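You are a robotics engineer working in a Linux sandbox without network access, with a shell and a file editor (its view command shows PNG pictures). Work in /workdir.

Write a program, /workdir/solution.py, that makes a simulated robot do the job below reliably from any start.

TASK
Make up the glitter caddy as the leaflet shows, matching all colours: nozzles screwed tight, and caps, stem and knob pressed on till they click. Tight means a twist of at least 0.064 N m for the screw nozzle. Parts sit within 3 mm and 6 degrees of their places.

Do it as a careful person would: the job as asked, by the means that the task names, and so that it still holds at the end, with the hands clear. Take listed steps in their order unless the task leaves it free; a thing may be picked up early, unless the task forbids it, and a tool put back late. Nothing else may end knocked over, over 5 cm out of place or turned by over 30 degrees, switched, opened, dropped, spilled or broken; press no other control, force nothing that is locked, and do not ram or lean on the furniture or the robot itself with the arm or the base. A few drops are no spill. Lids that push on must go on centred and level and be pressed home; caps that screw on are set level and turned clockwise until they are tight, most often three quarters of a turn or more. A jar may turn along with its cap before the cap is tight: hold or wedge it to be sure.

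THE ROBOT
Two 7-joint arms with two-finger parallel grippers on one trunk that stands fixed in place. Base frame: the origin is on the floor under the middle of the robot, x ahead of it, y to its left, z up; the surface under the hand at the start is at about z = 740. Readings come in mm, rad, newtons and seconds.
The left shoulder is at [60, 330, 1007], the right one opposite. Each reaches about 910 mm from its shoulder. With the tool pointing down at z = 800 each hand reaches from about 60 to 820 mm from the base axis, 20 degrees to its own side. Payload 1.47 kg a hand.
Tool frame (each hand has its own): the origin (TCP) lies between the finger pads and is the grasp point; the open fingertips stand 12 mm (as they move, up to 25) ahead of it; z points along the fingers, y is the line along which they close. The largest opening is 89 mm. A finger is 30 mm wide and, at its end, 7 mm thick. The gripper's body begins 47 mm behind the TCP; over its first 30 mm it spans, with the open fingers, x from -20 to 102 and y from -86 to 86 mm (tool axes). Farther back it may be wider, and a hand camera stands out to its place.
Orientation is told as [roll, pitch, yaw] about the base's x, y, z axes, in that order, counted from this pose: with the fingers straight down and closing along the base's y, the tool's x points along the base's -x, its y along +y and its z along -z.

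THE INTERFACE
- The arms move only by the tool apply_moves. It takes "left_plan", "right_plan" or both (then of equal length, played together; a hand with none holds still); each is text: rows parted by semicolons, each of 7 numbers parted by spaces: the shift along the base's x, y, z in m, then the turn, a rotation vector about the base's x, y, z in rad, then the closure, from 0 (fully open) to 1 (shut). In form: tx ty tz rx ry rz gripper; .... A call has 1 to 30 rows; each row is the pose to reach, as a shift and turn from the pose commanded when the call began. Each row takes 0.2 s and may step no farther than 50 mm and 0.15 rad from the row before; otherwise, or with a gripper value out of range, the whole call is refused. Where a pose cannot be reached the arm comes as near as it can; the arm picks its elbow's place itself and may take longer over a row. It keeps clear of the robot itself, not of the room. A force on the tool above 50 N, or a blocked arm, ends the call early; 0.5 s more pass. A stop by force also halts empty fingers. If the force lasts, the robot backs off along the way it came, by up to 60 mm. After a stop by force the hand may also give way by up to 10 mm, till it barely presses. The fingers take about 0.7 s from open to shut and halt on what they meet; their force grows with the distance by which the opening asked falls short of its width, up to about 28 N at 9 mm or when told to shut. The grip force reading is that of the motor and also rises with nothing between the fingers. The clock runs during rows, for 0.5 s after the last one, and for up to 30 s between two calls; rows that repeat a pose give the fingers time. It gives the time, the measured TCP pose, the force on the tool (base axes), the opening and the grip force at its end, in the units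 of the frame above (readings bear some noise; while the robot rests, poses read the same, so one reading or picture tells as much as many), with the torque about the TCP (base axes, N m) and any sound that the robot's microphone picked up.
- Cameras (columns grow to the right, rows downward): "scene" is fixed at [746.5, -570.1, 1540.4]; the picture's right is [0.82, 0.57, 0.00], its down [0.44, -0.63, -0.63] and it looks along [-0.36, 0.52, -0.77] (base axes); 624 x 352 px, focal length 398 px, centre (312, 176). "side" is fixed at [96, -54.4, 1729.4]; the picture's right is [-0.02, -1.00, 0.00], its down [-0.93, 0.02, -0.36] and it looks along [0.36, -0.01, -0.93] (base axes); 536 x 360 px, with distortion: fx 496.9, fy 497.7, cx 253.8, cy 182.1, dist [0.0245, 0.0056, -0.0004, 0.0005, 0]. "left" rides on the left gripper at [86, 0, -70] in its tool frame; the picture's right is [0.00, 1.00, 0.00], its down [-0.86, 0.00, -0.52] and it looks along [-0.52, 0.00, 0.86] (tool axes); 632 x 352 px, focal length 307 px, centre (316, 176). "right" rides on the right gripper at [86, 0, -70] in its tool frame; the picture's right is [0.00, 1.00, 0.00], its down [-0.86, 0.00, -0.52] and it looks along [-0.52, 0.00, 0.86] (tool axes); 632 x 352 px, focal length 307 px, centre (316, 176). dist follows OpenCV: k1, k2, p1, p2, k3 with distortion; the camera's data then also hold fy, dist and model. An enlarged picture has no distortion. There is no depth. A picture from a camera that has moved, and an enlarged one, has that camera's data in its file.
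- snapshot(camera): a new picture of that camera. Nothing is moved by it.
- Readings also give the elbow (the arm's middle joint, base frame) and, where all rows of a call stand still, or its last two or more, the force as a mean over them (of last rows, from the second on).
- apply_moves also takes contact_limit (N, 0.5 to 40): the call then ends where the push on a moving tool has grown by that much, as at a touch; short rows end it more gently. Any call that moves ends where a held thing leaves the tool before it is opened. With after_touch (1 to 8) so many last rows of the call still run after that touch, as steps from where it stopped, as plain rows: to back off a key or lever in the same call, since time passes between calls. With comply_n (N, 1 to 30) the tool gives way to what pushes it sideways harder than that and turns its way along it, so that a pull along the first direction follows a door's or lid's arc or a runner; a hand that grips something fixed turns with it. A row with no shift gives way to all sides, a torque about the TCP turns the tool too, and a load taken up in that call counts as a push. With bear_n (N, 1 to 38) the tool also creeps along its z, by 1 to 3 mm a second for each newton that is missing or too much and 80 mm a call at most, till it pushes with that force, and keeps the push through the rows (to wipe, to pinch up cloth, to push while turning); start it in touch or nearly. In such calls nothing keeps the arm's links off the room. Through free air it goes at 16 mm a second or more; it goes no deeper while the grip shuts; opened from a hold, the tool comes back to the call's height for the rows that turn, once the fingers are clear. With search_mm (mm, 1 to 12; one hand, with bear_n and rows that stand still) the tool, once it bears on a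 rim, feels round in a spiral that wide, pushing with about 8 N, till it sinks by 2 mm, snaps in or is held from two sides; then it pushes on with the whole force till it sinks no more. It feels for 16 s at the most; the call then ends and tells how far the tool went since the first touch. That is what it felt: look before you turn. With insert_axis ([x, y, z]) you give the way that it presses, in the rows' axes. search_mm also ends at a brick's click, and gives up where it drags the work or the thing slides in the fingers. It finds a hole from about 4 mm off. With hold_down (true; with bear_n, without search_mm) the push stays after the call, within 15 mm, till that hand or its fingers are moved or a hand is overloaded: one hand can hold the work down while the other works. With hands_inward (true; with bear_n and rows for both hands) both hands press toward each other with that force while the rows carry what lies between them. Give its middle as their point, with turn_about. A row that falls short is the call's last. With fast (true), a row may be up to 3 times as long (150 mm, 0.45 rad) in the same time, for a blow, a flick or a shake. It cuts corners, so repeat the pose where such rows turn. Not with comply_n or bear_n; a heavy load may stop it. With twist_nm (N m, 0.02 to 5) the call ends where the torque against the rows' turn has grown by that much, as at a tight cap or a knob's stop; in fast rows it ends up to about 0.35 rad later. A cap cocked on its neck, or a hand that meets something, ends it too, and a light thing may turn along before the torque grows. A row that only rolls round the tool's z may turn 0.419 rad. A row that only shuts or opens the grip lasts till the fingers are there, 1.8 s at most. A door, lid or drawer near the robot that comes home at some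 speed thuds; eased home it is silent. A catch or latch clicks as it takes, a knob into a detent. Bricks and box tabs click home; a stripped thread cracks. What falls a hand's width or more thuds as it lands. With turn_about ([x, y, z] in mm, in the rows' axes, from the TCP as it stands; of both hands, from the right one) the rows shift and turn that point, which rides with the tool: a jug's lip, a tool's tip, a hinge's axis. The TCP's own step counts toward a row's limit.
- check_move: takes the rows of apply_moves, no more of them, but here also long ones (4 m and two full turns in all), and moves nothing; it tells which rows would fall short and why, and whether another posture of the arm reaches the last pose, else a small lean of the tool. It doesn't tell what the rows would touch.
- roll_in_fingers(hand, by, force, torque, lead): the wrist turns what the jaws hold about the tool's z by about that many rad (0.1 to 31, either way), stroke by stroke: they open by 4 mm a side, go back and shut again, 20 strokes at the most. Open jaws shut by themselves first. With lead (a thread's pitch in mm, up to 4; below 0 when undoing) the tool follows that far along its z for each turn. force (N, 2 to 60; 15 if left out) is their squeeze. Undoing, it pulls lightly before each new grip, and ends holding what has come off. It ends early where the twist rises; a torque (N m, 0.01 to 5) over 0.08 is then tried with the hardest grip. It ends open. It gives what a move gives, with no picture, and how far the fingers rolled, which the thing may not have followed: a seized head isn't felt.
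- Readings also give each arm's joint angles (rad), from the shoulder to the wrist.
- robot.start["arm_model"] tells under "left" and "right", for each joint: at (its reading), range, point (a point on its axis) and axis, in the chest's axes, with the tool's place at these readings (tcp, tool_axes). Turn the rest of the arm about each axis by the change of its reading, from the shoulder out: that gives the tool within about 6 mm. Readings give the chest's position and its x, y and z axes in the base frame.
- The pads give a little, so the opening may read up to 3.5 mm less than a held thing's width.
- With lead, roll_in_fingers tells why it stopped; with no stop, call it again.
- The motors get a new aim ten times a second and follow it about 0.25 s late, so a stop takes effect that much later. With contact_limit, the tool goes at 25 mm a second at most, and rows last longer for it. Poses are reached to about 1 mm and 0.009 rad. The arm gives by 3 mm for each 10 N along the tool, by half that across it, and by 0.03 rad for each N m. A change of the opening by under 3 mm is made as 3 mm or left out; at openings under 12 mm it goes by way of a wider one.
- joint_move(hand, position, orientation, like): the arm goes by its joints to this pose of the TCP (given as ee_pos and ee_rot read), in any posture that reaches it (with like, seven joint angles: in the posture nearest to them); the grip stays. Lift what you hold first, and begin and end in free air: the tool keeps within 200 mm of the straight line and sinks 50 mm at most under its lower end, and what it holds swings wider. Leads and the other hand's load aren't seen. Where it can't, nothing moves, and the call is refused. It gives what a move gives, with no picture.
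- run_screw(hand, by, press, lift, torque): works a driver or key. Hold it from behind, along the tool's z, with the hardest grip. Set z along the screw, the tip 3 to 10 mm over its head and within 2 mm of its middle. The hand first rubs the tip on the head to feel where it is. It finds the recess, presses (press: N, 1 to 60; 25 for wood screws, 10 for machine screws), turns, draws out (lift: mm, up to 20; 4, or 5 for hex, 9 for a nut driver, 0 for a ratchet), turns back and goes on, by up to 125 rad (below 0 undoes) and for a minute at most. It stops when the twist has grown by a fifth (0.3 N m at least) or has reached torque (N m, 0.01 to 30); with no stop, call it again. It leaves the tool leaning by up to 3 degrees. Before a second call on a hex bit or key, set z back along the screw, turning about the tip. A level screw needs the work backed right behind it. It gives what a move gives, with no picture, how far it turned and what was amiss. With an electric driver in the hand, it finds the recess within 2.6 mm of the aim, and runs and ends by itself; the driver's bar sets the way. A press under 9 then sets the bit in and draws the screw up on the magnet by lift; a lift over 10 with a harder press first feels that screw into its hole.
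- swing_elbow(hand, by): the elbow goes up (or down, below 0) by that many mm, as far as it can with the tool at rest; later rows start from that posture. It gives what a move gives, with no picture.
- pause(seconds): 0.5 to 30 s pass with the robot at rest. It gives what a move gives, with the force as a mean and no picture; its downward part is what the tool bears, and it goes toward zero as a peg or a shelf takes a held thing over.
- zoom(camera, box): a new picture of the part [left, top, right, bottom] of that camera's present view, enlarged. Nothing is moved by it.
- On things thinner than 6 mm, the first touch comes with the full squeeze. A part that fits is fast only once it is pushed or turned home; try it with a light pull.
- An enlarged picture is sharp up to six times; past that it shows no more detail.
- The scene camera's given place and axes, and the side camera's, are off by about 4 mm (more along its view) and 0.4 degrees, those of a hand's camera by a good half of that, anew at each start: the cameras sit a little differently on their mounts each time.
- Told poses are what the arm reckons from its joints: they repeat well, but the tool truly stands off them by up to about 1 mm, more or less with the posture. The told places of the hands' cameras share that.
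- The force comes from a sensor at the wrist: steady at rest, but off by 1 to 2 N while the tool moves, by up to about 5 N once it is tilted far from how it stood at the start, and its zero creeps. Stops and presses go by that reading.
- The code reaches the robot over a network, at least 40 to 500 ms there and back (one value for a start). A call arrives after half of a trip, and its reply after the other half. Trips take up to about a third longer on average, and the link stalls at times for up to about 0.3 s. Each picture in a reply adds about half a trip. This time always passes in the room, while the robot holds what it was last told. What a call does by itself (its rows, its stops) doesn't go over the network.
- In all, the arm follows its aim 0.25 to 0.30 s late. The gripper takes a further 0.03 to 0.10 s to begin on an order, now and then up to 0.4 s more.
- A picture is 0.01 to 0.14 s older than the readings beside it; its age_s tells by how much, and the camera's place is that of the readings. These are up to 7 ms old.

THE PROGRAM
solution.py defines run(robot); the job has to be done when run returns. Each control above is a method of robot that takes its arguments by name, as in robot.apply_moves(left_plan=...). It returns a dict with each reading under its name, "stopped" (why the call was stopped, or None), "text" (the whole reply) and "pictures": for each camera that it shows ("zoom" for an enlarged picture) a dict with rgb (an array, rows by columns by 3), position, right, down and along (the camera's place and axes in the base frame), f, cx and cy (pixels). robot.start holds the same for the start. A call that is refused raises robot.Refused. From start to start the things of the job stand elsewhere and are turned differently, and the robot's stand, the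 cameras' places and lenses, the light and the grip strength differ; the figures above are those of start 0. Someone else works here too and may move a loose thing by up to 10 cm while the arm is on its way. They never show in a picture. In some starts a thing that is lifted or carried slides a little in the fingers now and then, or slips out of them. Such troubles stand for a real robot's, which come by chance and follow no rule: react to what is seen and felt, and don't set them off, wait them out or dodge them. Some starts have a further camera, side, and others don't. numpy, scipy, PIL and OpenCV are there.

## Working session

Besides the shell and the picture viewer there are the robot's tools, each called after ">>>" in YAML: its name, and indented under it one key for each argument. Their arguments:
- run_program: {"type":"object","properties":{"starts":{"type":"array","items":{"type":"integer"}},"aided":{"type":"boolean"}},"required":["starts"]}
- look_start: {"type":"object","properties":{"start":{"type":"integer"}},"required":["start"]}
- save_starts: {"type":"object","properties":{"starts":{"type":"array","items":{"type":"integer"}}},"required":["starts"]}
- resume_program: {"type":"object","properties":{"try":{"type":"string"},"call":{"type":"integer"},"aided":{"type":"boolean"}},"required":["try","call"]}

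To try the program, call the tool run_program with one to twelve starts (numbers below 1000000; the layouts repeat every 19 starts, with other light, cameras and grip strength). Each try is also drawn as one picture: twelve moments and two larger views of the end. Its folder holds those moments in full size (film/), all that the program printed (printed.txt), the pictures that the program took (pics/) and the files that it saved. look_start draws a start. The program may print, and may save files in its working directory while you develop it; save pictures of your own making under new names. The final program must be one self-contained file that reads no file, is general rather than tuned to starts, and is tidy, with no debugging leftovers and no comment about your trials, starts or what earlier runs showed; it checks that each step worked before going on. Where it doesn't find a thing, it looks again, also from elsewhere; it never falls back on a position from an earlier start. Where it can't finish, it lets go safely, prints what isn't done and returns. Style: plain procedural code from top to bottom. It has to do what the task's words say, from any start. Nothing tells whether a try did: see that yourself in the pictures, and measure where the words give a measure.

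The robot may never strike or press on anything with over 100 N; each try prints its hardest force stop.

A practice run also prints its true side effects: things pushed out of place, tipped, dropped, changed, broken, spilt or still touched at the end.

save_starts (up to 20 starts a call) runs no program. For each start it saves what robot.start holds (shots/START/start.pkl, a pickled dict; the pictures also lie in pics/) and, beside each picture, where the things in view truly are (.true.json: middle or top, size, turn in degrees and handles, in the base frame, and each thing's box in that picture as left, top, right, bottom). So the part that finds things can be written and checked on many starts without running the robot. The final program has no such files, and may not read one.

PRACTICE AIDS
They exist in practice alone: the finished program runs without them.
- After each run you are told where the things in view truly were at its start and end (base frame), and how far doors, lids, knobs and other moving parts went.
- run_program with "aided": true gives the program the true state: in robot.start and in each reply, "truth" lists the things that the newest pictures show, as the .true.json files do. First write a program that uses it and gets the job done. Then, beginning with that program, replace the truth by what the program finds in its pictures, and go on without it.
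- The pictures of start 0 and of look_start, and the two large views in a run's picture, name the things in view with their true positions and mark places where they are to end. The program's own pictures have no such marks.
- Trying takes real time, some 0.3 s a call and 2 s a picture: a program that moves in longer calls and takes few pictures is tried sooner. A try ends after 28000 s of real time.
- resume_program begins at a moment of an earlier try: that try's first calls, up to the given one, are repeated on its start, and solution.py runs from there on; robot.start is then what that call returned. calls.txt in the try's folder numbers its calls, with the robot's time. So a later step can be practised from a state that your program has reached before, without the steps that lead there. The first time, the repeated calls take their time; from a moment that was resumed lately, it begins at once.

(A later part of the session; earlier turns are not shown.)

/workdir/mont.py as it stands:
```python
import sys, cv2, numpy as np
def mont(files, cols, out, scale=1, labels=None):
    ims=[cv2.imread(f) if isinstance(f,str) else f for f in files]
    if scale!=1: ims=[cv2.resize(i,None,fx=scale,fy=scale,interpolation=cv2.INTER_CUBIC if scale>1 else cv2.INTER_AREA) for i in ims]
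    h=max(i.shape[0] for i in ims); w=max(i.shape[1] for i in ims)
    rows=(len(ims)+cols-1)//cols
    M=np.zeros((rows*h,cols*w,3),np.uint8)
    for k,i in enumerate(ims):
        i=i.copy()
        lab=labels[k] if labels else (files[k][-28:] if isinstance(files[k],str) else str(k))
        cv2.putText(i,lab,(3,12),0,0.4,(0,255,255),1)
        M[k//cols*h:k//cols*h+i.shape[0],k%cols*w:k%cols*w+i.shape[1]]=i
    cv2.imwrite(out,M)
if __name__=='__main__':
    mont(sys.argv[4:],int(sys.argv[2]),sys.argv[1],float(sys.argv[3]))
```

```bash
cd /workdir && cat src/b_arm.py src/c_move.py
```

```text
# ---------------------------------------------------------------- the arms' reach

def forward(hand, q):
    """TCP, tool axes, and a point on and the direction of each joint's axis."""
    model = W['arms'][hand]
    R, t, points, axes = np.eye(3), W['chest'], [], []
    for point, axis, angle in zip(model['point'], model['axis'], q - model['at']):
        points.append(R @ point + t)
        axes.append(R @ axis)
        R = R @ turn(axis * angle)
        t = points[-1] - R @ point
    return R @ model['tcp'] + t, R @ model['tool_axes'].T, np.array(points), np.array(axes)


def shoulder(hand):
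    return W['chest'] + W['arms'][hand]['point'][0]


def outward(hand, p):
    return bearing(p - shoulder(hand))


def berth(hand):
    """Where a hand waits while the other one works."""
    return np.array([280, 490 if hand == 'left' else max(-490, W['wall'] + 150), 1100.])


def posture(hand, p, R):
    """Joint angles that reach a pose with the elbow up, or None."""
    if norm(p - 247 * R[:, 2] - shoulder(hand)) > 740:
        return None
    side = 1 if hand == 'left' else -1
    out = outward(hand, p)
    low, high = W['arms'][hand]['range'].T
    q = np.array([-side * np.radians(out), 0, 0, 2, 0, 1.1, side * np.radians(wrap(az_tilt(R)[0] - out))])
    for _ in range(30):
        tcp, Q, points, axes = forward(hand, q)
        error = np.r_[(p - tcp) / 300, cv2.Rodrigues(R @ Q.T)[0].ravel()]
        J = np.vstack([np.cross(axes, tcp - points).T / 300, axes.T])
        free = np.linalg.svd(J)[2][-1]
        step = J.T @ np.linalg.solve(J @ J.T + 1e-3 * np.eye(6), error) - free * (free @ (q * [0, 0, .5, 0, .1, 0, 0]))
        q = np.clip(q + step / max(1, np.abs(step).max() / .4), low + .1, high - .1)
        if np.abs(step).max() < .005:
            break
    return q if norm(error) < .01 else None


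def strain(hand, p, R):
    """How awkward a pose is for an arm: near 0 if easy, infinite if it is not to be taken."""
    q = posture(hand, p, R)
    if q is None:
        return np.inf
    points = forward(hand, q)[2]
    wrist, elbow = points[5], points[3]
    spare = np.array([(2.8 - abs(q[6])) / .7, (1.9 - abs(q[4])) / .7, (q[5] - .25) / .5, (q[1] + 1.1) / .5,
                      (700 - norm(wrist - shoulder(hand))) / 70, (2.9 - q[3]) / .4,
                      (min(wrist[1], elbow[1]) - W['wall'] - 100) / 40,
                      (wrist[2] - MAT_Z - 75) / 20, (board_gap(wrist) - 85) / 40,
                      (norm((wrist - berth(HANDS[hand == 'left']))[:2]) - 210) / 60])
    return np.inf if spare.min() < 0 else float((np.maximum(1 - spare, 0) ** 2).sum())


# ---------------------------------------------------------------- room for the hand

def fingertip(opening):
    """How far the fingertips stand ahead of the TCP."""
    return -29.9 + np.sqrt(55 ** 2 - (opening / 2 - 9) ** 2)


def hand_boxes(opening):
    """One half (y > 0) of the hand as boxes: lowest and highest corner, tool frame."""
    half, tip = opening / 2, fingertip(opening)
    return np.array([[(-15, half, tip - 12), (15, half + 7.5, tip)],
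                     [(-15, half, tip - 38), (15, half + 16, tip - 10)],
                     [(-17, half, tip - 56), (17, half + 24, tip - 36)],
                     [(-20, 0, -100), (20, half + 41.5, tip - 54)],
                     [(-38, 0, -150), (38, 52, -75)],
                     [(66, 0, -105), (118, 24, -58)],
                     [(38, 0, -160), (110, 16, -100)],
                     [(-48, 0, -290), (48, 48, -150)]], float)


def hand_corners(p, R, opening):
    pick = np.indices((2, 2, 2)).reshape(3, -1).T
    corners = hand_boxes(opening)[:, pick, [0, 1, 2]].reshape(-1, 3)
    return p + np.vstack([corners, corners * [1, -1, 1]]) @ R.T


def balls_of(kind, base, axis):
    """Balls (x, y, z, r) that fill a part."""
    shape = SHAPES[kind]
    heights = np.arange(5, shape[-1, 0], 5.)
    return np.c_[base + heights[:, None] * axis, np.interp(heights, *shape.T)]


def board_gap(points):
    """Distance of points from the leaflet."""
    if 'board' not in W:
        return np.full(np.shape(points)[:-1], np.inf)
    foot, axes = W['board']
    local = (points - foot) @ axes
    return np.linalg.norm(local - np.clip(local, [-BOARD_HALF, 0, -150], [BOARD_HALF, BOARD_LENGTH, 0]), axis=-1)


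def obstacles(but=()):
    """Balls that fill all that is known to be on the table, apart from some things."""
    balls = [balls_of(t['kind'], t['base'], t['axis']) for t in W['things'] + list(W['fitted'].values())
             if not any(t is other for other in but)]
    if 'caddy' in W:
        middle = np.r_[W['caddy'][:2], FLOOR_Z - 6]
        balls.append([[*middle + (DISC_R - 5) * heading(az), 6] for az in range(0, 360, 6)])
        for centre in [cup(colour) for colour in CUPS]:
            balls.append([[*centre + 13 * heading(az) + 15 * UP, 5] for az in range(0, 360, 40)])
        balls.append([[*W['caddy'][:2], HUB_Z - 11, 14]])
    if 'block' in W:
        balls.append([[*W['block'] + 22 * heading(az), 14] for az in range(0, 360, 30)])
    return np.vstack(balls + [[[0, 0, 0, 1]]])


def clearance(p, R, opening, balls):
    """The least distance of the hand from the balls, the leaflet and the wall."""
    local = (balls[:, :3] - p) @ R
    local[:, 1] = np.abs(local[:, 1])
    boxes = hand_boxes(opening)
    beyond = np.maximum(boxes[:, :1] - local, local - boxes[:, 1:])
    gaps = np.linalg.norm(np.maximum(beyond, 0), axis=2) + np.minimum(beyond.max(2), 0) - balls[:, 3]
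    corners = hand_corners(p, R, opening)
    return min(gaps.min(), board_gap(corners).min() - 1, corners[:, 1].min() - W['wall'] - 20)


# ---------------------------------------------------------------- moving

def call(control, **arguments):
    try:
        reply = getattr(W['robot'], control)(**arguments)
    except W['robot'].Refused as refusal:
        raise Trouble(f'{control} was refused: {refusal}')
    if 'left_ee_pos' in reply:
        W['now'] = reply
    W['clicks'] += any(sound in str(reply.get('heard')) for sound in ('snap', 'click'))
    return reply


def reading(hand, name):
    return np.array(W['now'][f'{hand}_{name}'], float)


def pose(hand):
    return reading(hand, 'ee_pos'), Rotation.from_euler('xyz', reading(hand, 'ee_rot')).as_matrix() * [-1, 1, -1]


def plan_text(rows):
    return '; '.join(' '.join(f'{v:.5f}' for v in (*np.divide(shift, 1000), *w, np.clip(1 - opening / 89, 0, 1)))
                     for shift, w, opening in rows)


def play(hand, rows, **options):
    """One call with rows of (shift, turn, opening); gives the reason of a stop, or None."""
    W['opening'][hand] = rows[-1][2]
    return call('apply_moves', **{hand + '_plan': plan_text(rows)}, **options)['stopped']


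def set_fingers(hand, opening):
    play(hand, [(STILL, STILL, opening)])
    return float(reading(hand, 'width'))


def nudge(hand, shift, step=45., **options):
    """A straight shift from the commanded pose."""
    count = int(np.clip(np.ceil(norm(shift) / step), 1, 30))
    return play(hand, [(shift * k / count, STILL, W['opening'][hand]) for k in range(1, count + 1)], **options)


def follow(hand, path, opening=None, settle=0):
    """Go along a dense list of poses in rows as long as are allowed; the fingers move once it is high."""
    fingers = W['opening'][hand]
    high = min(max(p[2] for p, _ in path) - 1, 1000)
    start, done = pose(hand), 0
    while done < len(path):
        rows, last = [], (STILL, STILL)
        while done < len(path) and len(rows) < 30 - settle and norm(last[1]) < 2.8:
            row = None
            for p, R in path[done:]:
                trial = (p - start[0], rotvec(R @ start[1].T))
                if row and (norm(trial[0] - last[0]) > 48 or norm(trial[1] - last[1]) > .145):
                    break
                row, done = trial, done + 1
            if opening is not None and start[0][2] + last[0][2] > min(high - 30, path[0][0][2] + 60):
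                fingers = opening
            rows.append((*row, fingers))
            last = row
        stopped = play(hand, rows + rows[-1:] * settle * (done == len(path)))
        if stopped:
            raise Trouble(stopped)
        start = path[done - 1]
    p, R = pose(hand)
    if norm(p - start[0]) > 5 or norm(rotvec(R @ start[1].T)) > .05:
        raise Trouble('the arm fell short')


def line(p0, R0, p1, R1):
    w = rotvec(R1 @ R0.T)
    count = int(max(norm(p1 - p0) / 4, norm(w) / .012)) + 1
    return [(p0 + (p1 - p0) * s, turn(w * s) @ R0) for s in np.arange(1, count + 1) / count]


def glide(hand, p, R=None, opening=None, settle=0):
    """Go straight to a pose."""
    here = pose(hand)
    follow(hand, line(*here, p, here[1] if R is None else R), opening, settle)


def lifted(hand, p, R, floor):
    """A place straight above p, at which the hand and what it holds are above a height."""
    lowest = hand_corners(p, R, 20)[:, 2].min()
    if W['held'][hand]:
        part = W['held'][hand]
        balls = balls_of(part['kind'], p + R @ part['base'], R @ part['axis'])
        lowest = min(lowest, (balls[:, 2] - balls[:, 3]).min())
    return p + UP * max(floor - lowest, 0)


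def route(hand, p1, R1, floor):
    """Up, across and down; the wrist turns the way that keeps it off its stop, and nearly upright."""
    p0, R0 = pose(hand)
    (az0, tilt0), (az1, tilt1) = az_tilt(R0), az_tilt(R1)
    roll = np.degrees(reading(hand, 'joint angles')[6]) * (1 if hand == 'left' else -1)
    out0, out1 = outward(hand, p0), outward(hand, p1)
    az0, az1 = out0 + roll + wrap(az0 - out0 - roll), out1 + wrap(az1 - out1)
    skew0, skew1 = rotvec(frame(az0, tilt0).T @ R0), rotvec(frame(az1, tilt1).T @ R1)
    top0, top1 = lifted(hand, p0, R0, floor), lifted(hand, p1, R1, floor)
    middle = (tilt0 + tilt1) / 2
    dip = middle - np.clip(middle, -15, 15) if abs(az1 - az0) > 45 else 0
    path = line(p0, R0, top0, R0)
    count = int(norm(top1 - top0) / 4 + (abs(az1 - az0) + abs(tilt1 - tilt0) + 3 * abs(dip)) / .7) + 2
    for s in np.linspace(0, 1, count):
        R = frame(az0 + (az1 - az0) * s, tilt0 + (tilt1 - tilt0) * s - dip * np.sin(np.pi * s))
        R = R @ turn(skew0 * (1 - s) + skew1 * s)
        path.append((lifted(hand, top0 + (top1 - top0) * s, R, floor), R))
    return path + line(top1, R1, p1, R1)


def falls_short(hand, path):
    p0, R0 = pose(hand)
    picks = np.linspace(0, len(path) - 1, min(len(path), 25)).round().astype(int)
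    rows = [(path[k][0] - p0, rotvec(path[k][1] @ R0.T), W['opening'][hand]) for k in picks]
    return 'would fall short' in call('check_move', **{hand + '_plan': plan_text(rows)})['text']


def by_joints(hand, p, R):
    q = posture(hand, p, R)
    if q is None:
        raise Trouble('a pose is out of reach')
    orientation = Rotation.from_matrix(R * [-1, 1, -1]).as_euler('xyz')
    reply = call('joint_move', hand=hand, position=p.tolist(), orientation=orientation.tolist(), like=q.tolist())
    if reply['stopped']:
        raise Trouble(reply['stopped'])


def travel(hand, p, R, opening=None, settle=0, floor=TRAVEL_Z):
    """Go to a pose over the top of everything, with the other arm out of the way."""
    park(HANDS[hand == 'left'])
    W['parked'][hand] = False
    path = route(hand, p, R, floor)
    if falls_short(hand, path):
        here, Q = pose(hand)
        glide(hand, lifted(hand, here, Q, TRAVEL_Z + 50))
        by_joints(hand, lifted(hand, p, R, TRAVEL_Z + 50), R)
        path = line(*pose(hand), p, R)
    follow(hand, path, opening, settle)


def park(hand):
    """Take an arm back to its berth, in its easiest posture."""
    if W['parked'][hand]:
        return
    p, R = berth(hand), frame(0)
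    here, Q = pose(hand)
    path = route(hand, p, R, TRAVEL_Z)
    if falls_short(hand, path):
        glide(hand, lifted(hand, here, Q, TRAVEL_Z + 50))
    else:
        follow(hand, path)
    by_joints(hand, p, R)
    W['parked'][hand] = True


def begin(robot):
    arms = {hand: {key: np.array(value, float) for key, value in robot.start['arm_model'][hand].items()}
            for hand in HANDS}
    W.clear()
    W.update(robot=robot, now=robot.start, arms=arms, chest=np.array(robot.start['chest position'], float),
             wall=-480., clicks=0, things=[], fitted={}, opening=dict.fromkeys(HANDS, 89.),
             held=dict.fromkeys(HANDS), parked=dict.fromkeys(HANDS, False),
             mount={hand: np.zeros(7) for hand in HANDS})
```

```bash
cd /workdir && cat dev/fit0.py dev/cal1.py dev/cal2.py dev/xx.py dev/showlog.py dev/ortho.py
```

```text
import numpy as np, cv2, pickle, sys
from scipy.spatial.transform import Rotation as Ro
from scipy.optimize import least_squares
from scipy.ndimage import map_coordinates, gaussian_filter1d
sys.path.insert(0,'/workdir'); from mont import mont
np.set_printoptions(precision=3,suppress=True,linewidth=200)
def unit(v):
    v=np.asarray(v,float); return v/np.linalg.norm(v,axis=-1,keepdims=True)
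def proj(c,P):
    d=np.asarray(P,float)-c['position']; z=d@c['along']
    return np.stack([c['cx']+c['f']*(d@c['right'])/z,c['cy']+c['f']*(d@c['down'])/z],-1)-PIX
PIX=0.5
def corrected(c,d):
    M=np.column_stack([c['right'],c['down'],c['along']]); M=Ro.from_matrix(M).as_matrix()
    N=M@Ro.from_rotvec(d[3:6]).as_matrix()
    return dict(c,position=c['position']+M@d[:3],right=N[:,0],down=N[:,1],along=N[:,2],f=c['f']*(1+(d[6] if len(d)>6 else 0)))
def edges(c,uv,n,L):
    im=np.sqrt(c['rgb'].astype('f4')/255)
    t=np.arange(-L,L+.01,.5); tan=n[:,::-1]*[1,-1]
    prof=0
    for s in(-1,0,1):
        q=uv[:,None]+n[:,None]*t[:,None]+s*tan[:,None]
        prof=prof+cv2.remap(im,q[...,0].astype('f4'),q[...,1].astype('f4'),cv2.INTER_LINEAR,borderMode=cv2.BORDER_REPLICATE)/3
    g=np.linalg.norm(gaussian_filter1d(prof,1.5,axis=1,order=1,mode='nearest'),axis=2)
    k=np.argmax((g*np.exp(-.5*(t/L)**2))[:,1:-1],1)+1; i=np.arange(len(k))
    a,b,e=g[i,k-1],g[i,k],g[i,k+1]
    off=t[k]+.25*np.clip((a-e)/np.minimum(a-2*b+e,-1e-9),-2,2)
    H,W=im.shape[:2]; ok=(uv[:,0]>3)&(uv[:,0]<W-4)&(uv[:,1]>3)&(uv[:,1]<H-4)
    return off,np.minimum(b/.015,1)*ok
def basis(a):
    e=unit(np.cross(a,[0.3,0.5,0.81] )); return e,np.cross(a,e)
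def outline(c,prof,p,a,n=90):
    """returns (h index fraction, radial unit vectors) of silhouette samples"""
    prof=np.asarray(prof,float); e1,e2=basis(a); ph=np.arange(n)*2*np.pi/n
    E=np.cos(ph)[:,None]*e1+np.sin(ph)[:,None]*e2
    rings=[proj(c,p+h*a+r*E) for h,r in prof]
    M=np.zeros(c['rgb'].shape[:2],np.uint8)
    for A,B in zip(rings,rings[1:]):
        cv2.fillConvexPoly(M,cv2.convexHull((np.vstack([A,B])*16).round().astype('i4')),255,cv2.LINE_8,4)
    s=[];e=[];tan=[]
    for k in range(len(prof)):
        st=max(1,int(round(12/max(prof[k][1],1))))
        s+= [k]*len(E[::st]); e+=list(E[::st]); tan+=list(np.cross(a,E[::st]))
    for k in range(len(prof)-1):
        dh,dr=prof[k+1]-prof[k]
        if abs(dh)<1e-3: continue
        d=p+prof[k][0]*a-c['position']; x,y=d@e1,d@e2
        v=(dr/dh*(a@d)-prof[k][1])/np.hypot(x,y)
        if abs(v)>=1: continue
        m=max(1,int(np.hypot(dh,dr)/.8))
        for sg in(1,-1):
            f=np.arctan2(y,x)+sg*np.arccos(v); ee=np.cos(f)*e1+np.sin(f)*e2
            s+=list(k+(np.arange(m)+.5)/m); e+=[ee]*m; tan+=[unit(dh*a+dr*ee)]*m
    s=np.array(s,float); e=np.array(e); tan=np.array(tan)
    X=surf(prof,p,a,s,e); uv=proj(c,X); t=unit(proj(c,X+.01*tan)-uv); nn=t[:,::-1]*[1,-1]
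    def at(q): return map_coordinates(M,[q[:,1],q[:,0]],order=0)>0
    o1,o2=at(uv+1.6*nn),at(uv-1.6*nn); nn[o1]*=-1; k=o1!=o2
    return s[k],e[k],nn[k]
def surf(prof,p,a,s,e):
    prof=np.asarray(prof,float); i=np.arange(len(prof)); e=unit(e-(e@a)[:,None]*a)
    return p+np.interp(s,i,prof[:,0])[:,None]*a+np.interp(s,i,prof[:,1])[:,None]*e
def draw(c,uvs,scale=1):
    im=cv2.resize(c['rgb'][...,::-1],None,fx=scale,fy=scale,interpolation=cv2.INTER_CUBIC)
    for u,v in (uvs+.5)*scale-.5: cv2.circle(im,(int(u*16),int(v*16)),12,(0,255,0),-1,cv2.LINE_AA,4)
    return im
from fit0 import *
L=pickle.load(open('/workdir/runs/004_start0/log.pkl','rb'))[:10]
ph=np.arange(48)*2*np.pi/48; E=np.c_[np.cos(ph),np.sin(ph),0*ph]
def model(x):
    C=x[:3]; P=[];N=[]
    for k in range(6):
        a=x[3]+k*np.pi/3; c=C+x[4]*np.array([np.cos(a),np.sin(a),0])
        P+=[c+x[5]*E,c+x[6]*E]
    P+=[C+[0,0,x[7]]+x[8]*E,C+[0,0,x[7]]+x[9]*E]
    return np.vstack(P)
T=np.tile(np.cross([0,0,1],E),(14,1))
x=np.r_[491,-16,778,np.pi/2,56,17.8,13.5,-2,12,4.5,np.zeros(7),np.zeros(30)]
def cam(x,i):
    c=corrected(L[i],x[10:17]); c['position']=c['position']+x[17+3*i:20+3*i]; return c
for it,Lr in enumerate((3,3,3,3,3,2.5,2.5,2.5)):
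    obs=[]
    for i in range(10):
        c=cam(x,i); P=model(x); uv=proj(c,P); n=unit(proj(c,P+.01*T)-uv)[:,::-1]*[1,-1]
        if it<2:
            im=cv2.GaussianBlur(np.sqrt(c['rgb'].astype('f4')),(0,0),1); gx=cv2.Sobel(im,-1,1,0); gy=cv2.Sobel(im,-1,0,1)
            best=[]
            for dx in range(-12,13):
                for dy in range(-12,13):
                    q=np.clip((uv+[dx,dy]).round().astype(int),0,[631,351])
                    best.append((np.sqrt(np.linalg.norm(gx[q[:,1],q[:,0]]*n[:,:1]+gy[q[:,1],q[:,0]]*n[:,1:],axis=1)).sum(),dx,dy))
            uv=uv+max(best)[1:]
        o,w=edges(c,uv,n,Lr); obs.append((uv+n*o[:,None],n,w))
    def res(x):
        P=model(x)
        return np.concatenate([((proj(cam(x,i),P)-q)*n).sum(1)*w for i,(q,n,w) in enumerate(obs)]+[x[17:]*3,x[10:13]*.5,x[13:16]*200,[x[16]*100]])
    r=least_squares(res,x,loss='soft_l1',f_scale=.5,x_scale='jac'); x=r.x
    print(Lr,x[:10],np.median(abs(r.fun)))
print('mount',x[10:13],np.degrees(x[13:16]),x[16]); print(x[17:].reshape(-1,3))
mont([draw(L[i],proj(cam(x,i),model(x)),1.5) for i in (0,4)],2,'/workdir/v/a.png')
np.save('/workdir/dev/mount0.npy',x[10:17])
from fit0 import *
A=pickle.load(open('/workdir/runs/003_start0/log.pkl','rb')); B=pickle.load(open('/workdir/runs/004_start0/log.pkl','rb'))
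m=np.load('mount0.npy')
def fitshape(name,cams,mk,g0,p0,az,el,reaches,show):
    cams=[corrected(c,m) for c in cams]; ng=len(g0)
    x=np.r_[p0,0,0,g0,np.zeros(3*len(cams))]; a0=np.array([np.cos(el)*np.cos(az),np.cos(el)*np.sin(az),np.sin(el)]); e1,e2=basis(a0)
    def un(x): return x[:3],unit(a0+x[3]*e1+x[4]*e2),mk(x[5:5+ng])
    for it,Lr in enumerate(reaches):
        p,a,pr=un(x); obs=[]
        for i,c in enumerate(cams):
            o=x[5+ng+3*i:8+ng+3*i]
            s,e,n=outline(c,pr,p+o,a); uv=proj(c,surf(pr,p+o,a,s,e)); of,w=edges(c,uv,n,Lr); obs.append((s,e,n,uv+of[:,None]*n,w))
        def res(x):
            p,a,pr=un(x)
            return np.concatenate([((proj(c,surf(pr,p+x[5+ng+3*i:8+ng+3*i],a,s,e))-q)*n).sum(1)*w for i,(c,(s,e,n,q,w)) in enumerate(zip(cams,obs))]+[x[5+ng:]*8,(x[5:5+ng]-g0)*(30 if it<3 else .7)])
        r=least_squares(res,x,loss='cauchy',f_scale=max(.5,Lr/6),x_scale='jac'); x=r.x
    p,a,pr=un(x); print(name,p,a,'mid',p+a*pr[-1][0]/2,np.median(abs(r.fun))); print('  ',np.round(pr,2).tolist()); print('  ',x[5+ng:])
    out=[]
    for i in show:
        c=cams[i]; o=x[5+ng+3*i:8+ng+3*i]; s,e,n=outline(c,pr,p+o,a); out.append(draw(c,proj(c,surf(pr,p+o,a,s,e))))
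    return out
ims=[]
a=np.radians(-115); ims+=fitshape('nozzle',A[1:5],lambda g:[(0,g[0]),(g[1],g[0]),(g[1],g[2]),(g[3],g[4])],[9.5,13,4.5,31,1.2],np.array([442,208,755.5])-15.5*np.array([np.cos(a),np.sin(a),0]),a,0,(30,25,15,10,8,5,4,3,3),(1,3))
a=np.radians(12); ims+=fitshape('cap',B[18:22],lambda g:[(0,g[0]),(g[1],g[2]),(g[3],g[4]),(g[5],g[6]),(g[7],g[8])],[7.4,12,7.4,15,4.7,19.5,3,21,2],np.array([481,288,753.4])-10.5*np.array([np.cos(a),np.sin(a),0]),a,0,(30,25,15,10,8,5,4,3,3),(0,3))
ims+=fitshape('bottle',B[15:18],lambda g:[(0,g[0]),(g[1],g[2]),(g[3],g[2]),(g[4],g[5]),(g[6],g[7]),(g[6],g[8]),(g[9],g[8])],[11,2,12.5,47,51,11,54,7,6.2,63],[548,245,746],0,np.pi/2,(10,8,6,5,4,3,3,3),(0,1))
ims+=fitshape('knob',B[22:25],lambda g:[(0,g[0]),(g[1],g[2]),(g[3],g[4]),(g[5],g[6]),(g[7],g[8])],[11,4,14,11,15,18,14,22,10],[322,187,746],0,np.pi/2,(30,25,15,10,8,5,4,3,3),(0,))
ims+=fitshape('stem',B[25:28],lambda g:[(20,g[0]),(g[1],g[0]),(g[1],g[2]),(g[3],g[2])],[8,118,4.5,128],[356,32,746],0,np.pi/2,(15,12,10,8,6,5,4,3,3),(0,2))
mont(ims,3,'/workdir/v/a.png')
import pickle
np.set_printoptions(precision=2,suppress=True,linewidth=200)
LOG=[]
def resume(robot,mount=None):
    robot.start['arm_model']=ARMS; begin(robot)
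def sh(h,tag=''):
    r=W['now']; print(tag,r['time_s'],r[h+'_ee_pos'],'F',r[h+'_contact_force'],'T',r[h+'_ft_torque'],'w',r[h+'_width'],'q',r[h+'_joint angles'],[l[:200] for l in r['text'].split('\n') if not l.startswith(('left_','right_','chest','time_s','left joints','right joints'))],flush=True)
def xzoom(h,P,k,name):
    p,R=pose(h); d=R.T@(np.array(P)-p)-LENS; z=d@SIGHT; u=316+307.3*d[1]/z; v=176+307.3*(d@[-.856,0,-.517])/z; w,hh=316/k,176/k
    u=np.clip(u,w,632-w); v=np.clip(v,hh,352-hh)
    r=call('zoom',camera=h,box=[float(u-w),float(v-hh),float(u+w),float(v+hh)]); c=r['pictures']['zoom']; c.update(name=name,hand=h,tool=pose(h),width=W['now'][h+'_width'],truth=r.get('truth')); LOG.append(c); dump(); return c
def dump(): pickle.dump(LOG,open('log.pkl','wb'))
import sys,pickle; sys.path.insert(0,'/workdir')
from mont import mont
L=pickle.load(open(sys.argv[1]+'/log.pkl','rb'))
idx=eval(sys.argv[2]) if len(sys.argv)>2 else range(len(L))
idx=[i for i in idx if i<len(L)]
mont([L[i]['rgb'][...,::-1] for i in idx],int(sys.argv[3]) if len(sys.argv)>3 else 3,'v/a.png',float(sys.argv[4]) if len(sys.argv)>4 else 1,[f"{i} {L[i]['name']}" for i in idx])
import pickle, numpy as np, cv2, sys
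sys.path.insert(0,'/workdir')
from mont import mont
def ortho(c,z=746,x0=100,x1=950,y0=-550,y1=650,res=2.0):
    X,Y=np.meshgrid(np.arange(x1,x0,-res),np.arange(y1,y0,-res),indexing='ij')
    d=np.stack([X,Y,np.full_like(X,z)],-1)-c['position']; w=d@c['along']
    u=c['cx']+c['f']*(d@c['right'])/w; v=c['cy']+c['f']*(d@c['down'])/w
    im=cv2.remap(c['rgb'][...,::-1].copy(),u.astype('f4'),v.astype('f4'),cv2.INTER_LINEAR)
    for x in range(200,950,200): cv2.line(im,(0,int((x1-x)/res)),(12,int((x1-x)/res)),(0,255,0),1)
    for y in range(-400,650,200): cv2.line(im,(int((y1-y)/res),im.shape[0]-12),(int((y1-y)/res),im.shape[0]),(0,255,0),1)
    return im
if __name__=='__main__':
    ims=[ortho(pickle.load(open(f'shots/{s}/start.pkl','rb'))['pictures']['side'],res=2.6) for s in range(19)]
    mont(ims,4,'v/a.png')
```

```bash
cd /workdir && cat dev/e11.py dev/e12.py dev/e13.py dev/e4.py dev/e5.py dev/base0.py; ls runs shots/0 shots/0/pics; cat shots/0/pics/*side*.true.json | head -c 2500
```

```text
def run(robot):
    resume(robot); h='left'; W['opening'][h]=0; W['wall']=-690
    play(h,[([0,0,3],STILL,0),([0,0,3],STILL,34)]); nudge(h,UP*80)
    def view(P,az,tilt,dist,k,name):
        p,R=aim(np.array(P,float),az,dist,tilt); s=strain(h,p,R); print(name,az,tilt,p,s,posture(h,p,R))
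        if s<np.inf:
            try: travel(h,p,R,89,2); xzoom(h,P,k,name); sh(h)
            except Trouble as e: print(e)
    view([540,-46,815],50,-30,170,3,'nozzle')
    view([540,-46,815],-130,-30,170,3,'nozzle')
    for az,tilt in ((50,-40),(-120,-30),(0,20)): view([356,32,830],az,tilt,220,1.7,'stem')
    for az,tilt in ((50,-35),(-100,-30),(-30,25)): view([322,187,757],az,tilt,200,5,'knob')
    for az,tilt in ((40,30),(-100,0)): view([418,-129,753],az,tilt,200,5,'cap')
    view([492,-17,778],0,30,230,1.6,'caddy')
    h='right'
    for az,tilt in ((-40,30),(-90,-20),(100,10)): view([639,-142,761],az,tilt,230,2.5,'lean')
    park('right'); sh(h)
def tr(P,d=25): 
    return [(t['name'],t['centre'],t['tilt']) for t in W['now'].get('truth',[]) if norm(np.array(t['centre'][:2])-P[:2])<d]
def press(h,top,az):
    nudge(h,UP*45); set_fingers(h,0); R=frame(az); travel(h,top+UP*(24.4+12),R,0); xzoom(h,top,3,'before press')
    nudge(h,-UP*25,2,contact_limit=3); sh(h,'touch'); W['clicks']=0
    d=-UP-heading(outward(h,top))*.35
    for k in range(12):
        nudge(h,d*3); sh(h,f'p{k}')
        if W['clicks'] or reading(h,'contact_force')[2]>42: break
    xzoom(h,top,3,'pressed'); print(tr(top))
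    nudge(h,d*2); sh(h,'more'); k+=1.7
    nudge(h,-d*3*k); sh(h,'back'); nudge(h,UP*30); W['clicks']=0; sh(h,'up')
def run(robot):
    resume(robot); h='left'; W['wall']=-690
    base=np.array([410.5,-134.9,753.5]); a=np.array([.788,.615,0])
    R=frame(218); travel(h,base+7*a+UP*(24.3-6+30),R,32); nudge(h,-UP*30,3,contact_limit=3); sh(h,'down'); print(set_fingers(h,0))
    inb=pose(h)[1].T@(base-pose(h)[0]); xzoom(h,base,3.5,'gripped')
    base=np.array([400,130,753.5]); a=heading(60); R=frame(240)
    travel(h,base-R@inb+UP*10,R); nudge(h,-UP*14,2,contact_limit=2); sh(h,'laid'); set_fingers(h,30); nudge(h,UP*40)
    R=frame(240,60); A=base+6*a+UP*(-7.5+1.5); p=A-R@[-15,0,24.6]
    travel(h,p+UP*30,R,30,2); xzoom(h,base+10*a,4,'pre'); print(tr(base))
    nudge(h,-UP*30,3,contact_limit=3); sh(h,'down'); print(set_fingers(h,0)); inb=pose(h)[1].T@(base-pose(h)[0]); print(inb)
    top=np.array([540.5,-44.8,841.5]); R=frame(50,-30)
    travel(h,top+UP*6-R@inb,R,settle=2); xzoom(h,top+UP*5,3,'over'); print(tr(top))
    nudge(h,-UP*28,1.5,contact_limit=2); sh(h,'on'); print('base z',pose(h)[0]+R@inb); xzoom(h,top-UP*5,3,'on')
    set_fingers(h,27); xzoom(h,top-UP*5,3,'released'); print(tr(top))
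    press(h,top+UP*6,0)
    p,R=aim(top-UP*10,50,170,-30); travel(h,p,R,89,2); xzoom(h,top-UP*10,3,'done'); print(tr(top))
    S0=np.array([345.5,29.5,746]); R=frame(0)
    travel(h,S0+UP*125+UP*30,R,34,2); xzoom(h,S0+UP*100,2,'stem'); nudge(h,-UP*47,5,contact_limit=3); print(set_fingers(h,0)); sh(h,'stem gripped'); xzoom(h,S0+UP*60,1.6,'stem gripped')
    for k in range(3): nudge(h,UP*6); sh(h,'lift')
    nudge(h,UP*20,contact_limit=20); sh(h,'lift'); xzoom(h,S0+UP*60,2,'lifted')
    H=np.array([492.7,-17.5,776]); travel(h,H+UP*(108+12),R,settle=2,floor=965); xzoom(h,H,4,'over hub')
    nudge(h,-UP*26,1.5,contact_limit=3); sh(h,'stem down'); xzoom(h,H,4,'in hub')
    d=-UP-heading(outward(h,H))*.35
    for k in range(4): nudge(h,d*2.5); sh(h,f's{k}')
    xzoom(h,H,4,'pushed')
def tr(P,d=25): 
    return [(t['name'],t['centre'],t['tilt']) for t in W['now'].get('truth',[]) if norm(np.array(t['centre'][:2])-P[:2])<d]
def press(h,top,az):
    nudge(h,UP*45); set_fingers(h,0); R=frame(az); travel(h,top+UP*(24.4+12),R,0); xzoom(h,top,3,'before press')
    nudge(h,-UP*25,2,contact_limit=3); sh(h,'touch'); W['clicks']=0
    d=-UP-heading(outward(h,top))*.35
    for k in range(12):
        nudge(h,d*3); sh(h,f'p{k}')
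        if W['clicks'] or reading(h,'contact_force')[2]>42: break
    xzoom(h,top,3,'pressed'); print(tr(top))
    nudge(h,d*2); sh(h,'more'); k+=1.7
    nudge(h,-d*3*k); sh(h,'back'); nudge(h,UP*30); W['clicks']=0; sh(h,'up')
def run(robot):
    resume(robot); h='left'; W['wall']=-690; W['opening'][h]=0; W['parked']['right']=True
    H=np.array([492.7,-17.5,776])
    glide(h,H+UP*95,frame(0)); sh(h,'centred'); nudge(h,-UP*12,1,contact_limit=3); sh(h,'down'); xzoom(h,H,4,'down')
    set_fingers(h,26); sh(h,'open'); xzoom(h,H+UP*60,1.5,'released')
    press(h,H+UP*111,0)
    K=np.array([318.3,187.3,746]); R=frame(0)
    travel(h,K+UP*60,R,46,2,floor=910); xzoom(h,K+UP*10,3,'knob'); nudge(h,-UP*(60-24-3),5,contact_limit=3); print(set_fingers(h,0)); sh(h,'knob gripped')
    travel(h,H+UP*(110+27+8),R,settle=2,floor=910); xzoom(h,H+UP*110,3,'over peg')
    nudge(h,-UP*22,1,contact_limit=3); sh(h,'knob down'); xzoom(h,H+UP*110,3,'knob down')
    set_fingers(h,42); xzoom(h,H+UP*110,3,'released')
    press(h,H+UP*124,0)
    p,R=aim(H+UP*105,50,190,-40); travel(h,p,R,89,2,floor=930); xzoom(h,H+UP*105,3,'done')
def run(robot):
    begin(robot); h='left'
    B=np.array([594,112,746.]); cup=np.array([491.4+55.1*.866,-15.7-55.1*.5,758.])
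    R=frame(90); jgo(h,B+[0,0,160],R); sh(h)
    go(h,B+[0,0,52],R,g=cl(45)); go(h,B+[0,0,52],R,g=1); sh(h,'grip')
    go(h,B+[0,0,52],R,g=cl(40)); R=frame(0); 
    go(h,B+[0,0,100],frame(90)); go(h,B+[0,0,100],frame(170)); R=frame(170); go(h,B+[0,0,52],R); go(h,B+[0,0,52],R,g=1); sh(h,'grip2')
    up(h,70); R=frame(100); go(h,cup+[0,0,52+45],R); go(h,cup+[0,0,52+26],R,hold=2); sh(h,'over')
    chk(h,zoom(h,cup+[0,0,40],2,'bottle over cup'))
    go(h,cup+[0,0,52-4],R,step=2,contact_limit=4); sh(h,'down')
    chk(h,zoom(h,cup+[0,0,40],2,'bottle in cup'))
    go(h,here(h)[0],g=cl(40)); up(h,45,hold=2); chk(h,zoom(h,cup+[0,0,50],3,'bottle left'))
    up(h,40)
    base=np.array([450.0,222.1,755.7]); a=np.array([-.491,-.871,0]); th=50; az=60.6
    R=frame(az,th); A=base+9*a+[0,0,-8.75]; p=A-R@[-15,0,24]
    jgo(h,p+[0,0,120],R); sh(h,'hover'); print(S['now']['left_joint angles'])
    go(h,p+[0,0,12],R,g=cl(34),hold=2); chk(h,zoom(h,base+12*a,3.5,'pre'))
    go(h,p+[0,0,-4],R,step=1.5,contact_limit=2); sh(h,'touch'); print(p)
    go(h,p,R,hold=1); go(h,p,R,g=1); sh(h,'grip'); chk(h,zoom(h,base+12*a,3.5,'gripped'))
    go(h,p+[0,0,110],R,hold=2); chk(h,zoom(h,base+12*a+[0,0,110],3.5,'lifted'))
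    inb=R.T@(base-p); R=frame(100,th-90); top=cup+[0,0,63]
    go(h,top+[0,0,60]-R@inb,R); sh(h,'over'); print(S['now']['left_joint angles'])
    go(h,top+[0,0,5]-R@inb,R,hold=2); chk(h,zoom(h,top+[0,0,10],3,'over neck'))
    go(h,top+[0,0,-12]-R@inb,R,step=1,contact_limit=3); sh(h,'down'); print('base at',pose(h)[0]+R@inb-top)
    chk(h,zoom(h,top+[0,0,10],3,'on neck'))
    go(h,here(h)[0],g=cl(30),hold=2); sh(h,'open'); zoom(h,top+[0,0,10],3,'released')
    up(h,45)
    dump()
def run(robot):
    begin(robot); h='left'; S['arms']=ARMS; S['grip'][h]=cl(30)
    N=np.array([539.2,-44.5,820.6])
    up(h,20); R=frame(120); go(h,N+[0,0,90],R); go(h,N+[0,0,45],R,hold=2); chk(h,zoom(h,N+[0,0,0],2.5,'above'))
    go(h,N+[0,0,27.5],R,hold=1); go(h,N+[0,0,27.5],R,g=1); sh(h,'grip'); zoom(h,N+[0,0,-8],2.2,'grip')
    r=rows(h,[(np.zeros(3),np.zeros(3),1)]*5,bear_n=6); sh(h,'bear')
    for k in range(4):
        r=rows(h,[(np.zeros(3),[0,0,-.2*i],1) for i in (1,2,3,4,5,5,5)],bear_n=6,twist_nm=.1); sh(h,f'turn{k}')
        zoom(h,N+[0,0,-8],2.2,f'turn{k}')
        if r['stopped']: break
    dump()
import numpy as np, cv2, pickle
from scipy.spatial.transform import Rotation as Ro
np.set_printoptions(precision=3,suppress=True,linewidth=200)
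R0=np.diag([-1.,1,-1])
S={'grip':{'left':0.,'right':0.},'log':[]}
def unit(v):
    v=np.asarray(v,float); return v/np.linalg.norm(v)
def note(r):
    if 'left_ee_pos' in r: S['now']=r
    return r
def pose(h):
    r=S['now']; return np.array(r[h+'_ee_pos']), Ro.from_euler('xyz',r[h+'_ee_rot']).as_matrix()@R0
def frame(az,tilt=0.):
    """camera side toward azimuth az (deg); tilt>0 leans the hand away from the camera side"""
    a=np.radians(az); t=np.radians(tilt)
    x=np.array([np.cos(a),np.sin(a),0]); z=np.array([0,0,-1.])
    x,z=x*np.cos(t)-z*np.sin(t), z*np.cos(t)+x*np.sin(t)
    return np.column_stack([x,np.cross(z,x),z])
def rows(h,lst,**kw):
    txt='; '.join(' '.join(f'{v:.5f}' for v in (*(np.asarray(t)/1000),*w,g)) for t,w,g in lst)
    S['grip'][h]=lst[-1][2]
    return note(S['robot'].apply_moves(**{h+'_plan':txt},**kw))
def move(h,p,R=None,g=None,step=40,turn=0.14,hold=0,**kw):
    p0,Rn=pose(h); R=Rn if R is None else R; g=S['grip'][h] if g is None else g
    d=np.asarray(p,float)-p0; w=Ro.from_matrix(R@Rn.T).as_rotvec()
    n=int(max(1,np.ceil(np.linalg.norm(d)/step),np.ceil(np.linalg.norm(w)/turn)))
    return rows(h,[(d*min(k,n)/n,w*min(k,n)/n,g) for k in range(1,n+1+hold)],**kw)
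def shift(h,d,g=None,step=40,hold=0,**kw):
    g=S['grip'][h] if g is None else g; d=np.asarray(d,float)
    n=int(max(1,np.ceil(np.linalg.norm(d)/step)))
    return rows(h,[(d*min(k,n)/n,np.zeros(3),g) for k in range(1,n+1+hold)],**kw)
def grip(h,g): return rows(h,[(np.zeros(3),np.zeros(3),g)])
def proj(c,P):
    d=np.asarray(P,float)-c['position']; z=d@c['along']
    return np.stack([c['cx']+c['f']*(d@c['right'])/z,c['cy']+c['f']*(d@c['down'])/z],-1)
def nominal(h):
    p,R=pose(h)
    return dict(position=p+R@[85.6,0,-70],right=R[:,1],down=R@[-.856,0,-.517],along=R@[-.517,0,.856],f=307.3,cx=316,cy=176)
def snap(h,name=None):
    c=S['robot'].snapshot(camera=h)['pictures'][h]; keep(h,c,name); return c
def keep(h,c,name):
    c['name']=name; c['hand']=h
    if h in('left','right'): c['tool']=pose(h); c['width']=S['now'][h+'_width']
    S['log'].append(c)
def zoom(h,P,k,name=None):
    u,v=proj(nominal(h) if h in('left','right') else S['robot'].start['pictures'][h],P); w,hh=316/k,176/k
    u=np.clip(u,w,632-w); v=np.clip(v,hh,352-hh)
    c=S['robot'].zoom(camera=h,box=[float(u-w),float(v-hh),float(u+w),float(v+hh)])['pictures']['zoom']; keep(h,c,name); return c
def aim(h,P,az,dist,tilt=0.):
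    R=frame(az,tilt); return np.asarray(P,float)-R@(np.array([85.6,0,-70])+dist*np.array([-.517,0,.856])),R
def show(h,tag=''):
    r=S['now']; print(tag,r['time_s'],r[h+'_ee_pos'],r[h+'_ee_rot'],'F',r[h+'_contact_force'],'T',r[h+'_ft_torque'],'w',r[h+'_width'],r[h+'_finger_force'],'q',r[h+'_joint angles'],r['stopped'],extra(r))
def extra(r):
    return [l for l in r['text'].split('\n') if not l.startswith(('left_','right_','chest','time_s','left joints','right joints'))]
def begin(robot):
    S['robot']=robot; note(robot.start)
def dump(): pickle.dump(S['log'],open('log.pkl','wb'))
runs:
002_start2
003_start0
004_start0
005_start1
005_start11
005_start12
005_start17
006_start0
007_start0
008_start0
009_start0
010_start0
011_start0
012_start0
013_start0
014_start0
015_start0
016_start0
017_start0
018_start0
019_start0
020_start0
021_start0

shots/0:
pics
start.pkl

shots/0/pics:
000_left.json
000_left.png
000_left.true.json
000_right.json
000_right.png
000_right.true.json
000_scene.json
000_scene.png
000_scene.true.json
000_side.json
000_side.png
000_side.true.json
{"time_s": 0.0, "things": [{"name": "cup caddy", "centre": [491.0, -16.0, 762.0], "size": [156.0, 156.0, 32.0], "yaw": -90.0, "tilt": 0, "foot_top_z": [746.0, 778.0], "box": [198, 137, 271, 206]}, {"name": "glitter bottle", "centre": [594.0, 112.0, 777.0], "size": [25.0, 25.0, 63.0], "yaw": -176.0, "tilt": 0, "foot_top_z": [746.0, 809.0], "box": [167, 115, 182, 135]}, {"name": "glitter bottle", "centre": [639.0, -142.0, 761.0], "size": [25.0, 25.0, 63.0], "yaw": -38.0, "tilt": 72, "foot_top_z": [737.0, 785.0], "box": [285, 91, 298, 121]}, {"name": "glitter bottle", "centre": [586.0, -334.0, 777.0], "size": [25.0, 25.0, 63.0], "yaw": -15.0, "tilt": 0, "foot_top_z": [746.0, 809.0]}, {"name": "glitter bottle", "centre":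 [596.0, 231.0, 777.0], "size": [25.0, 25.0, 63.0], "yaw": -152.0, "tilt": 0, "foot_top_z": [746.0, 809.0], "box": [114, 127, 128, 135]}, {"name": "glitter bottle", "centre": [548.0, 245.0, 777.0], "size": [25.0, 25.0, 63.0], "yaw": 23.0, "tilt": 0, "foot_top_z": [746.0, 809.0], "box": [111, 136, 120, 150]}, {"name": "glitter bottle", "centre": [391.0, -214.0, 777.0], "size": [25.0, 25.0, 63.0], "yaw": 105.0, "tilt": 0, "foot_top_z": [746.0, 809.0], "box": [325, 202, 340, 221]}, {"name": "screw nozzle", "centre": [442.0, 208.0, 756.0], "size": [19.0, 19.0, 31.0], "yaw": 49.0, "tilt": 90, "foot_top_z": [746.0, 765.0], "box": [118, 186, 133, 198]}, {"name": "nozzle cap", "centre": [466.0, -259.0, 753.0], "size": [15.0, 15.0, 21.0], "yaw": 42.0, "tilt": 90, "foot_top_z": [746.0, 761.0], "box": [345, 176, 356, 184]}, {"name": "screw nozzle", "centre": [542.0, -295.0, 756.0], "size": [19.0, 19.0, 31.0], "yaw": 11.0, "tilt": 90, "foot_top_z": [746.0, 765.0]}, {"name": "nozzle cap", "centre": [481.0, 288.0, 753.0], "size": [15.0, 15.0, 21.0], "yaw": -3.0, "tilt": 90, "foot_top_z": [746.0, 761.0], "box": [85, 173, 94, 184]}, {"name": "screw nozzle", "centre": [267.0, -128.0, 755.0], "size": [19.0, 19.0, 31.0], "yaw": -151.0, "tilt": 0, "foot_top_z": [740.0, 771.0], "box": [287, 271, 297, 282]}, {"name": "nozzle cap", "centre": [416.0, -127.0, 753.0], "size": [15.0, 15.0, 21.0], "yaw": 14.0, "tilt": 90, "foot_top_z": [746.0, 761.0], "box": [285, 199, 294, 209]}, {"name": "screw nozzle", "centre": [396.0, -402.0, 750.0], "size": [19.0, 19.0, 31.0], "yaw": 120.0, "tilt": 90, "foot_top_z": [738.0, 761.0], "box": [418, 204, 431, 219]}, {"name": "nozzle cap", "centre": [444.0, -167.0, 753.0], "size": [15.0, 15.0, 21.0], "yaw": -99.0, "tilt": 90, "foot_top_z"
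```

View /workdir/start0/pics/000_side.png

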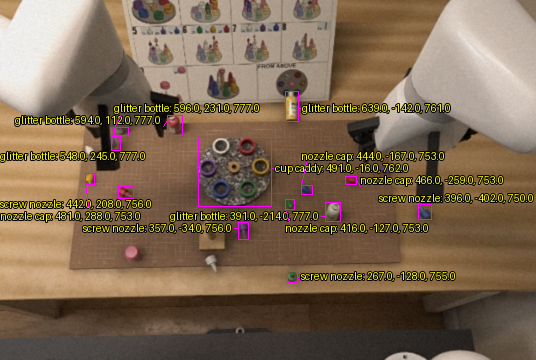

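```bash
cd /workdir && cat dev/e3.py; python3 - <<'E'
import pickle
for s in (1,11,12,17):
    L=pickle.load(open(f'runs/005_start{s}/log.pkl','rb'))
    print(s,[(c['name'],c['hand'],c['rgb'].shape[:2],round(c['f'])) for c in L])
E
python3 dev/showlog.py runs/005_start11 "range(12)" 3 1
```

```text
import time
def run(robot):
    begin(robot); t0=time.time(); print(t0)
    for h,ys in (('left',(340,40)),('right',(-260,))):
        for y in ys:
            for x in ((310,490,670) if y!=40 else (670,490,310)):
                p,R=aim(h,[x,y,746],0,430,31.1)
                q,ok=jmove(h,p,R); print(ok,q,np.array(S['now'][h+'_joint angles']),S['now']['time_s'],round(time.time()-t0,1))
                zoom(h,[x,y,746],2,f'tile{x},{y}')
                if x==490 and y!=40: snap(h,'over')
        jmove(h,[280,330 if h=='left' else -330,1080],frame(0))
    print(time.time()-t0, time.process_time())
    dump()
1 [('tile310,340', 'left', (352, 632), 615), ('tile490,340', 'left', (352, 632), 615), ('over', 'left', (352, 632), 307), ('tile670,340', 'left', (352, 632), 615), ('tile670,40', 'left', (352, 632), 615), ('tile490,40', 'left', (352, 632), 615), ('tile310,40', 'left', (352, 632), 615), ('tile310,-260', 'right', (352, 632), 615), ('tile490,-260', 'right', (352, 632), 615), ('over', 'right', (352, 632), 307), ('tile670,-260', 'right', (352, 632), 615)]
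11 [('tile310,340', 'left', (352, 632), 615), ('tile490,340', 'left', (352, 632), 615), ('over', 'left', (352, 632), 307), ('tile670,340', 'left', (352, 632), 615), ('tile670,40', 'left', (352, 632), 615), ('tile490,40', 'left', (352, 632), 615), ('tile310,40', 'left', (352, 632), 615), ('tile310,-260', 'right', (352, 632), 615), ('tile490,-260', 'right', (352, 632), 615), ('over', 'right', (352, 632), 307), ('tile670,-260', 'right', (352, 632), 615)]
12 [('tile310,340', 'left', (352, 632), 615), ('tile490,340', 'left', (352, 632), 615), ('over', 'left', (352, 632), 307), ('tile670,340', 'left', (352, 632), 615), ('tile670,40', 'left', (352, 632), 615), ('tile490,40', 'left', (352, 632), 615), ('tile310,40', 'left', (352, 632), 615), ('tile310,-260', 'right', (352, 632), 615), ('tile490,-260', 'right', (352, 632), 615), ('over', 'right', (352, 632), 307), ('tile670,-260', 'right', (352, 632), 615)]
17 [('tile310,340', 'left', (352, 632), 615), ('tile490,340', 'left', (352, 632), 615), ('over', 'left', (352, 632), 307), ('tile670,340', 'left', (352, 632), 615), ('tile670,40', 'left', (352, 632), 615), ('tile490,40', 'left', (352, 632), 615), ('tile310,40', 'left', (352, 632), 615), ('tile310,-260', 'right', (352, 632), 615), ('tile490,-260', 'right', (352, 632), 615), ('over', 'right', (352, 632), 307), ('tile670,-260', 'right', (352, 632), 615)]
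```

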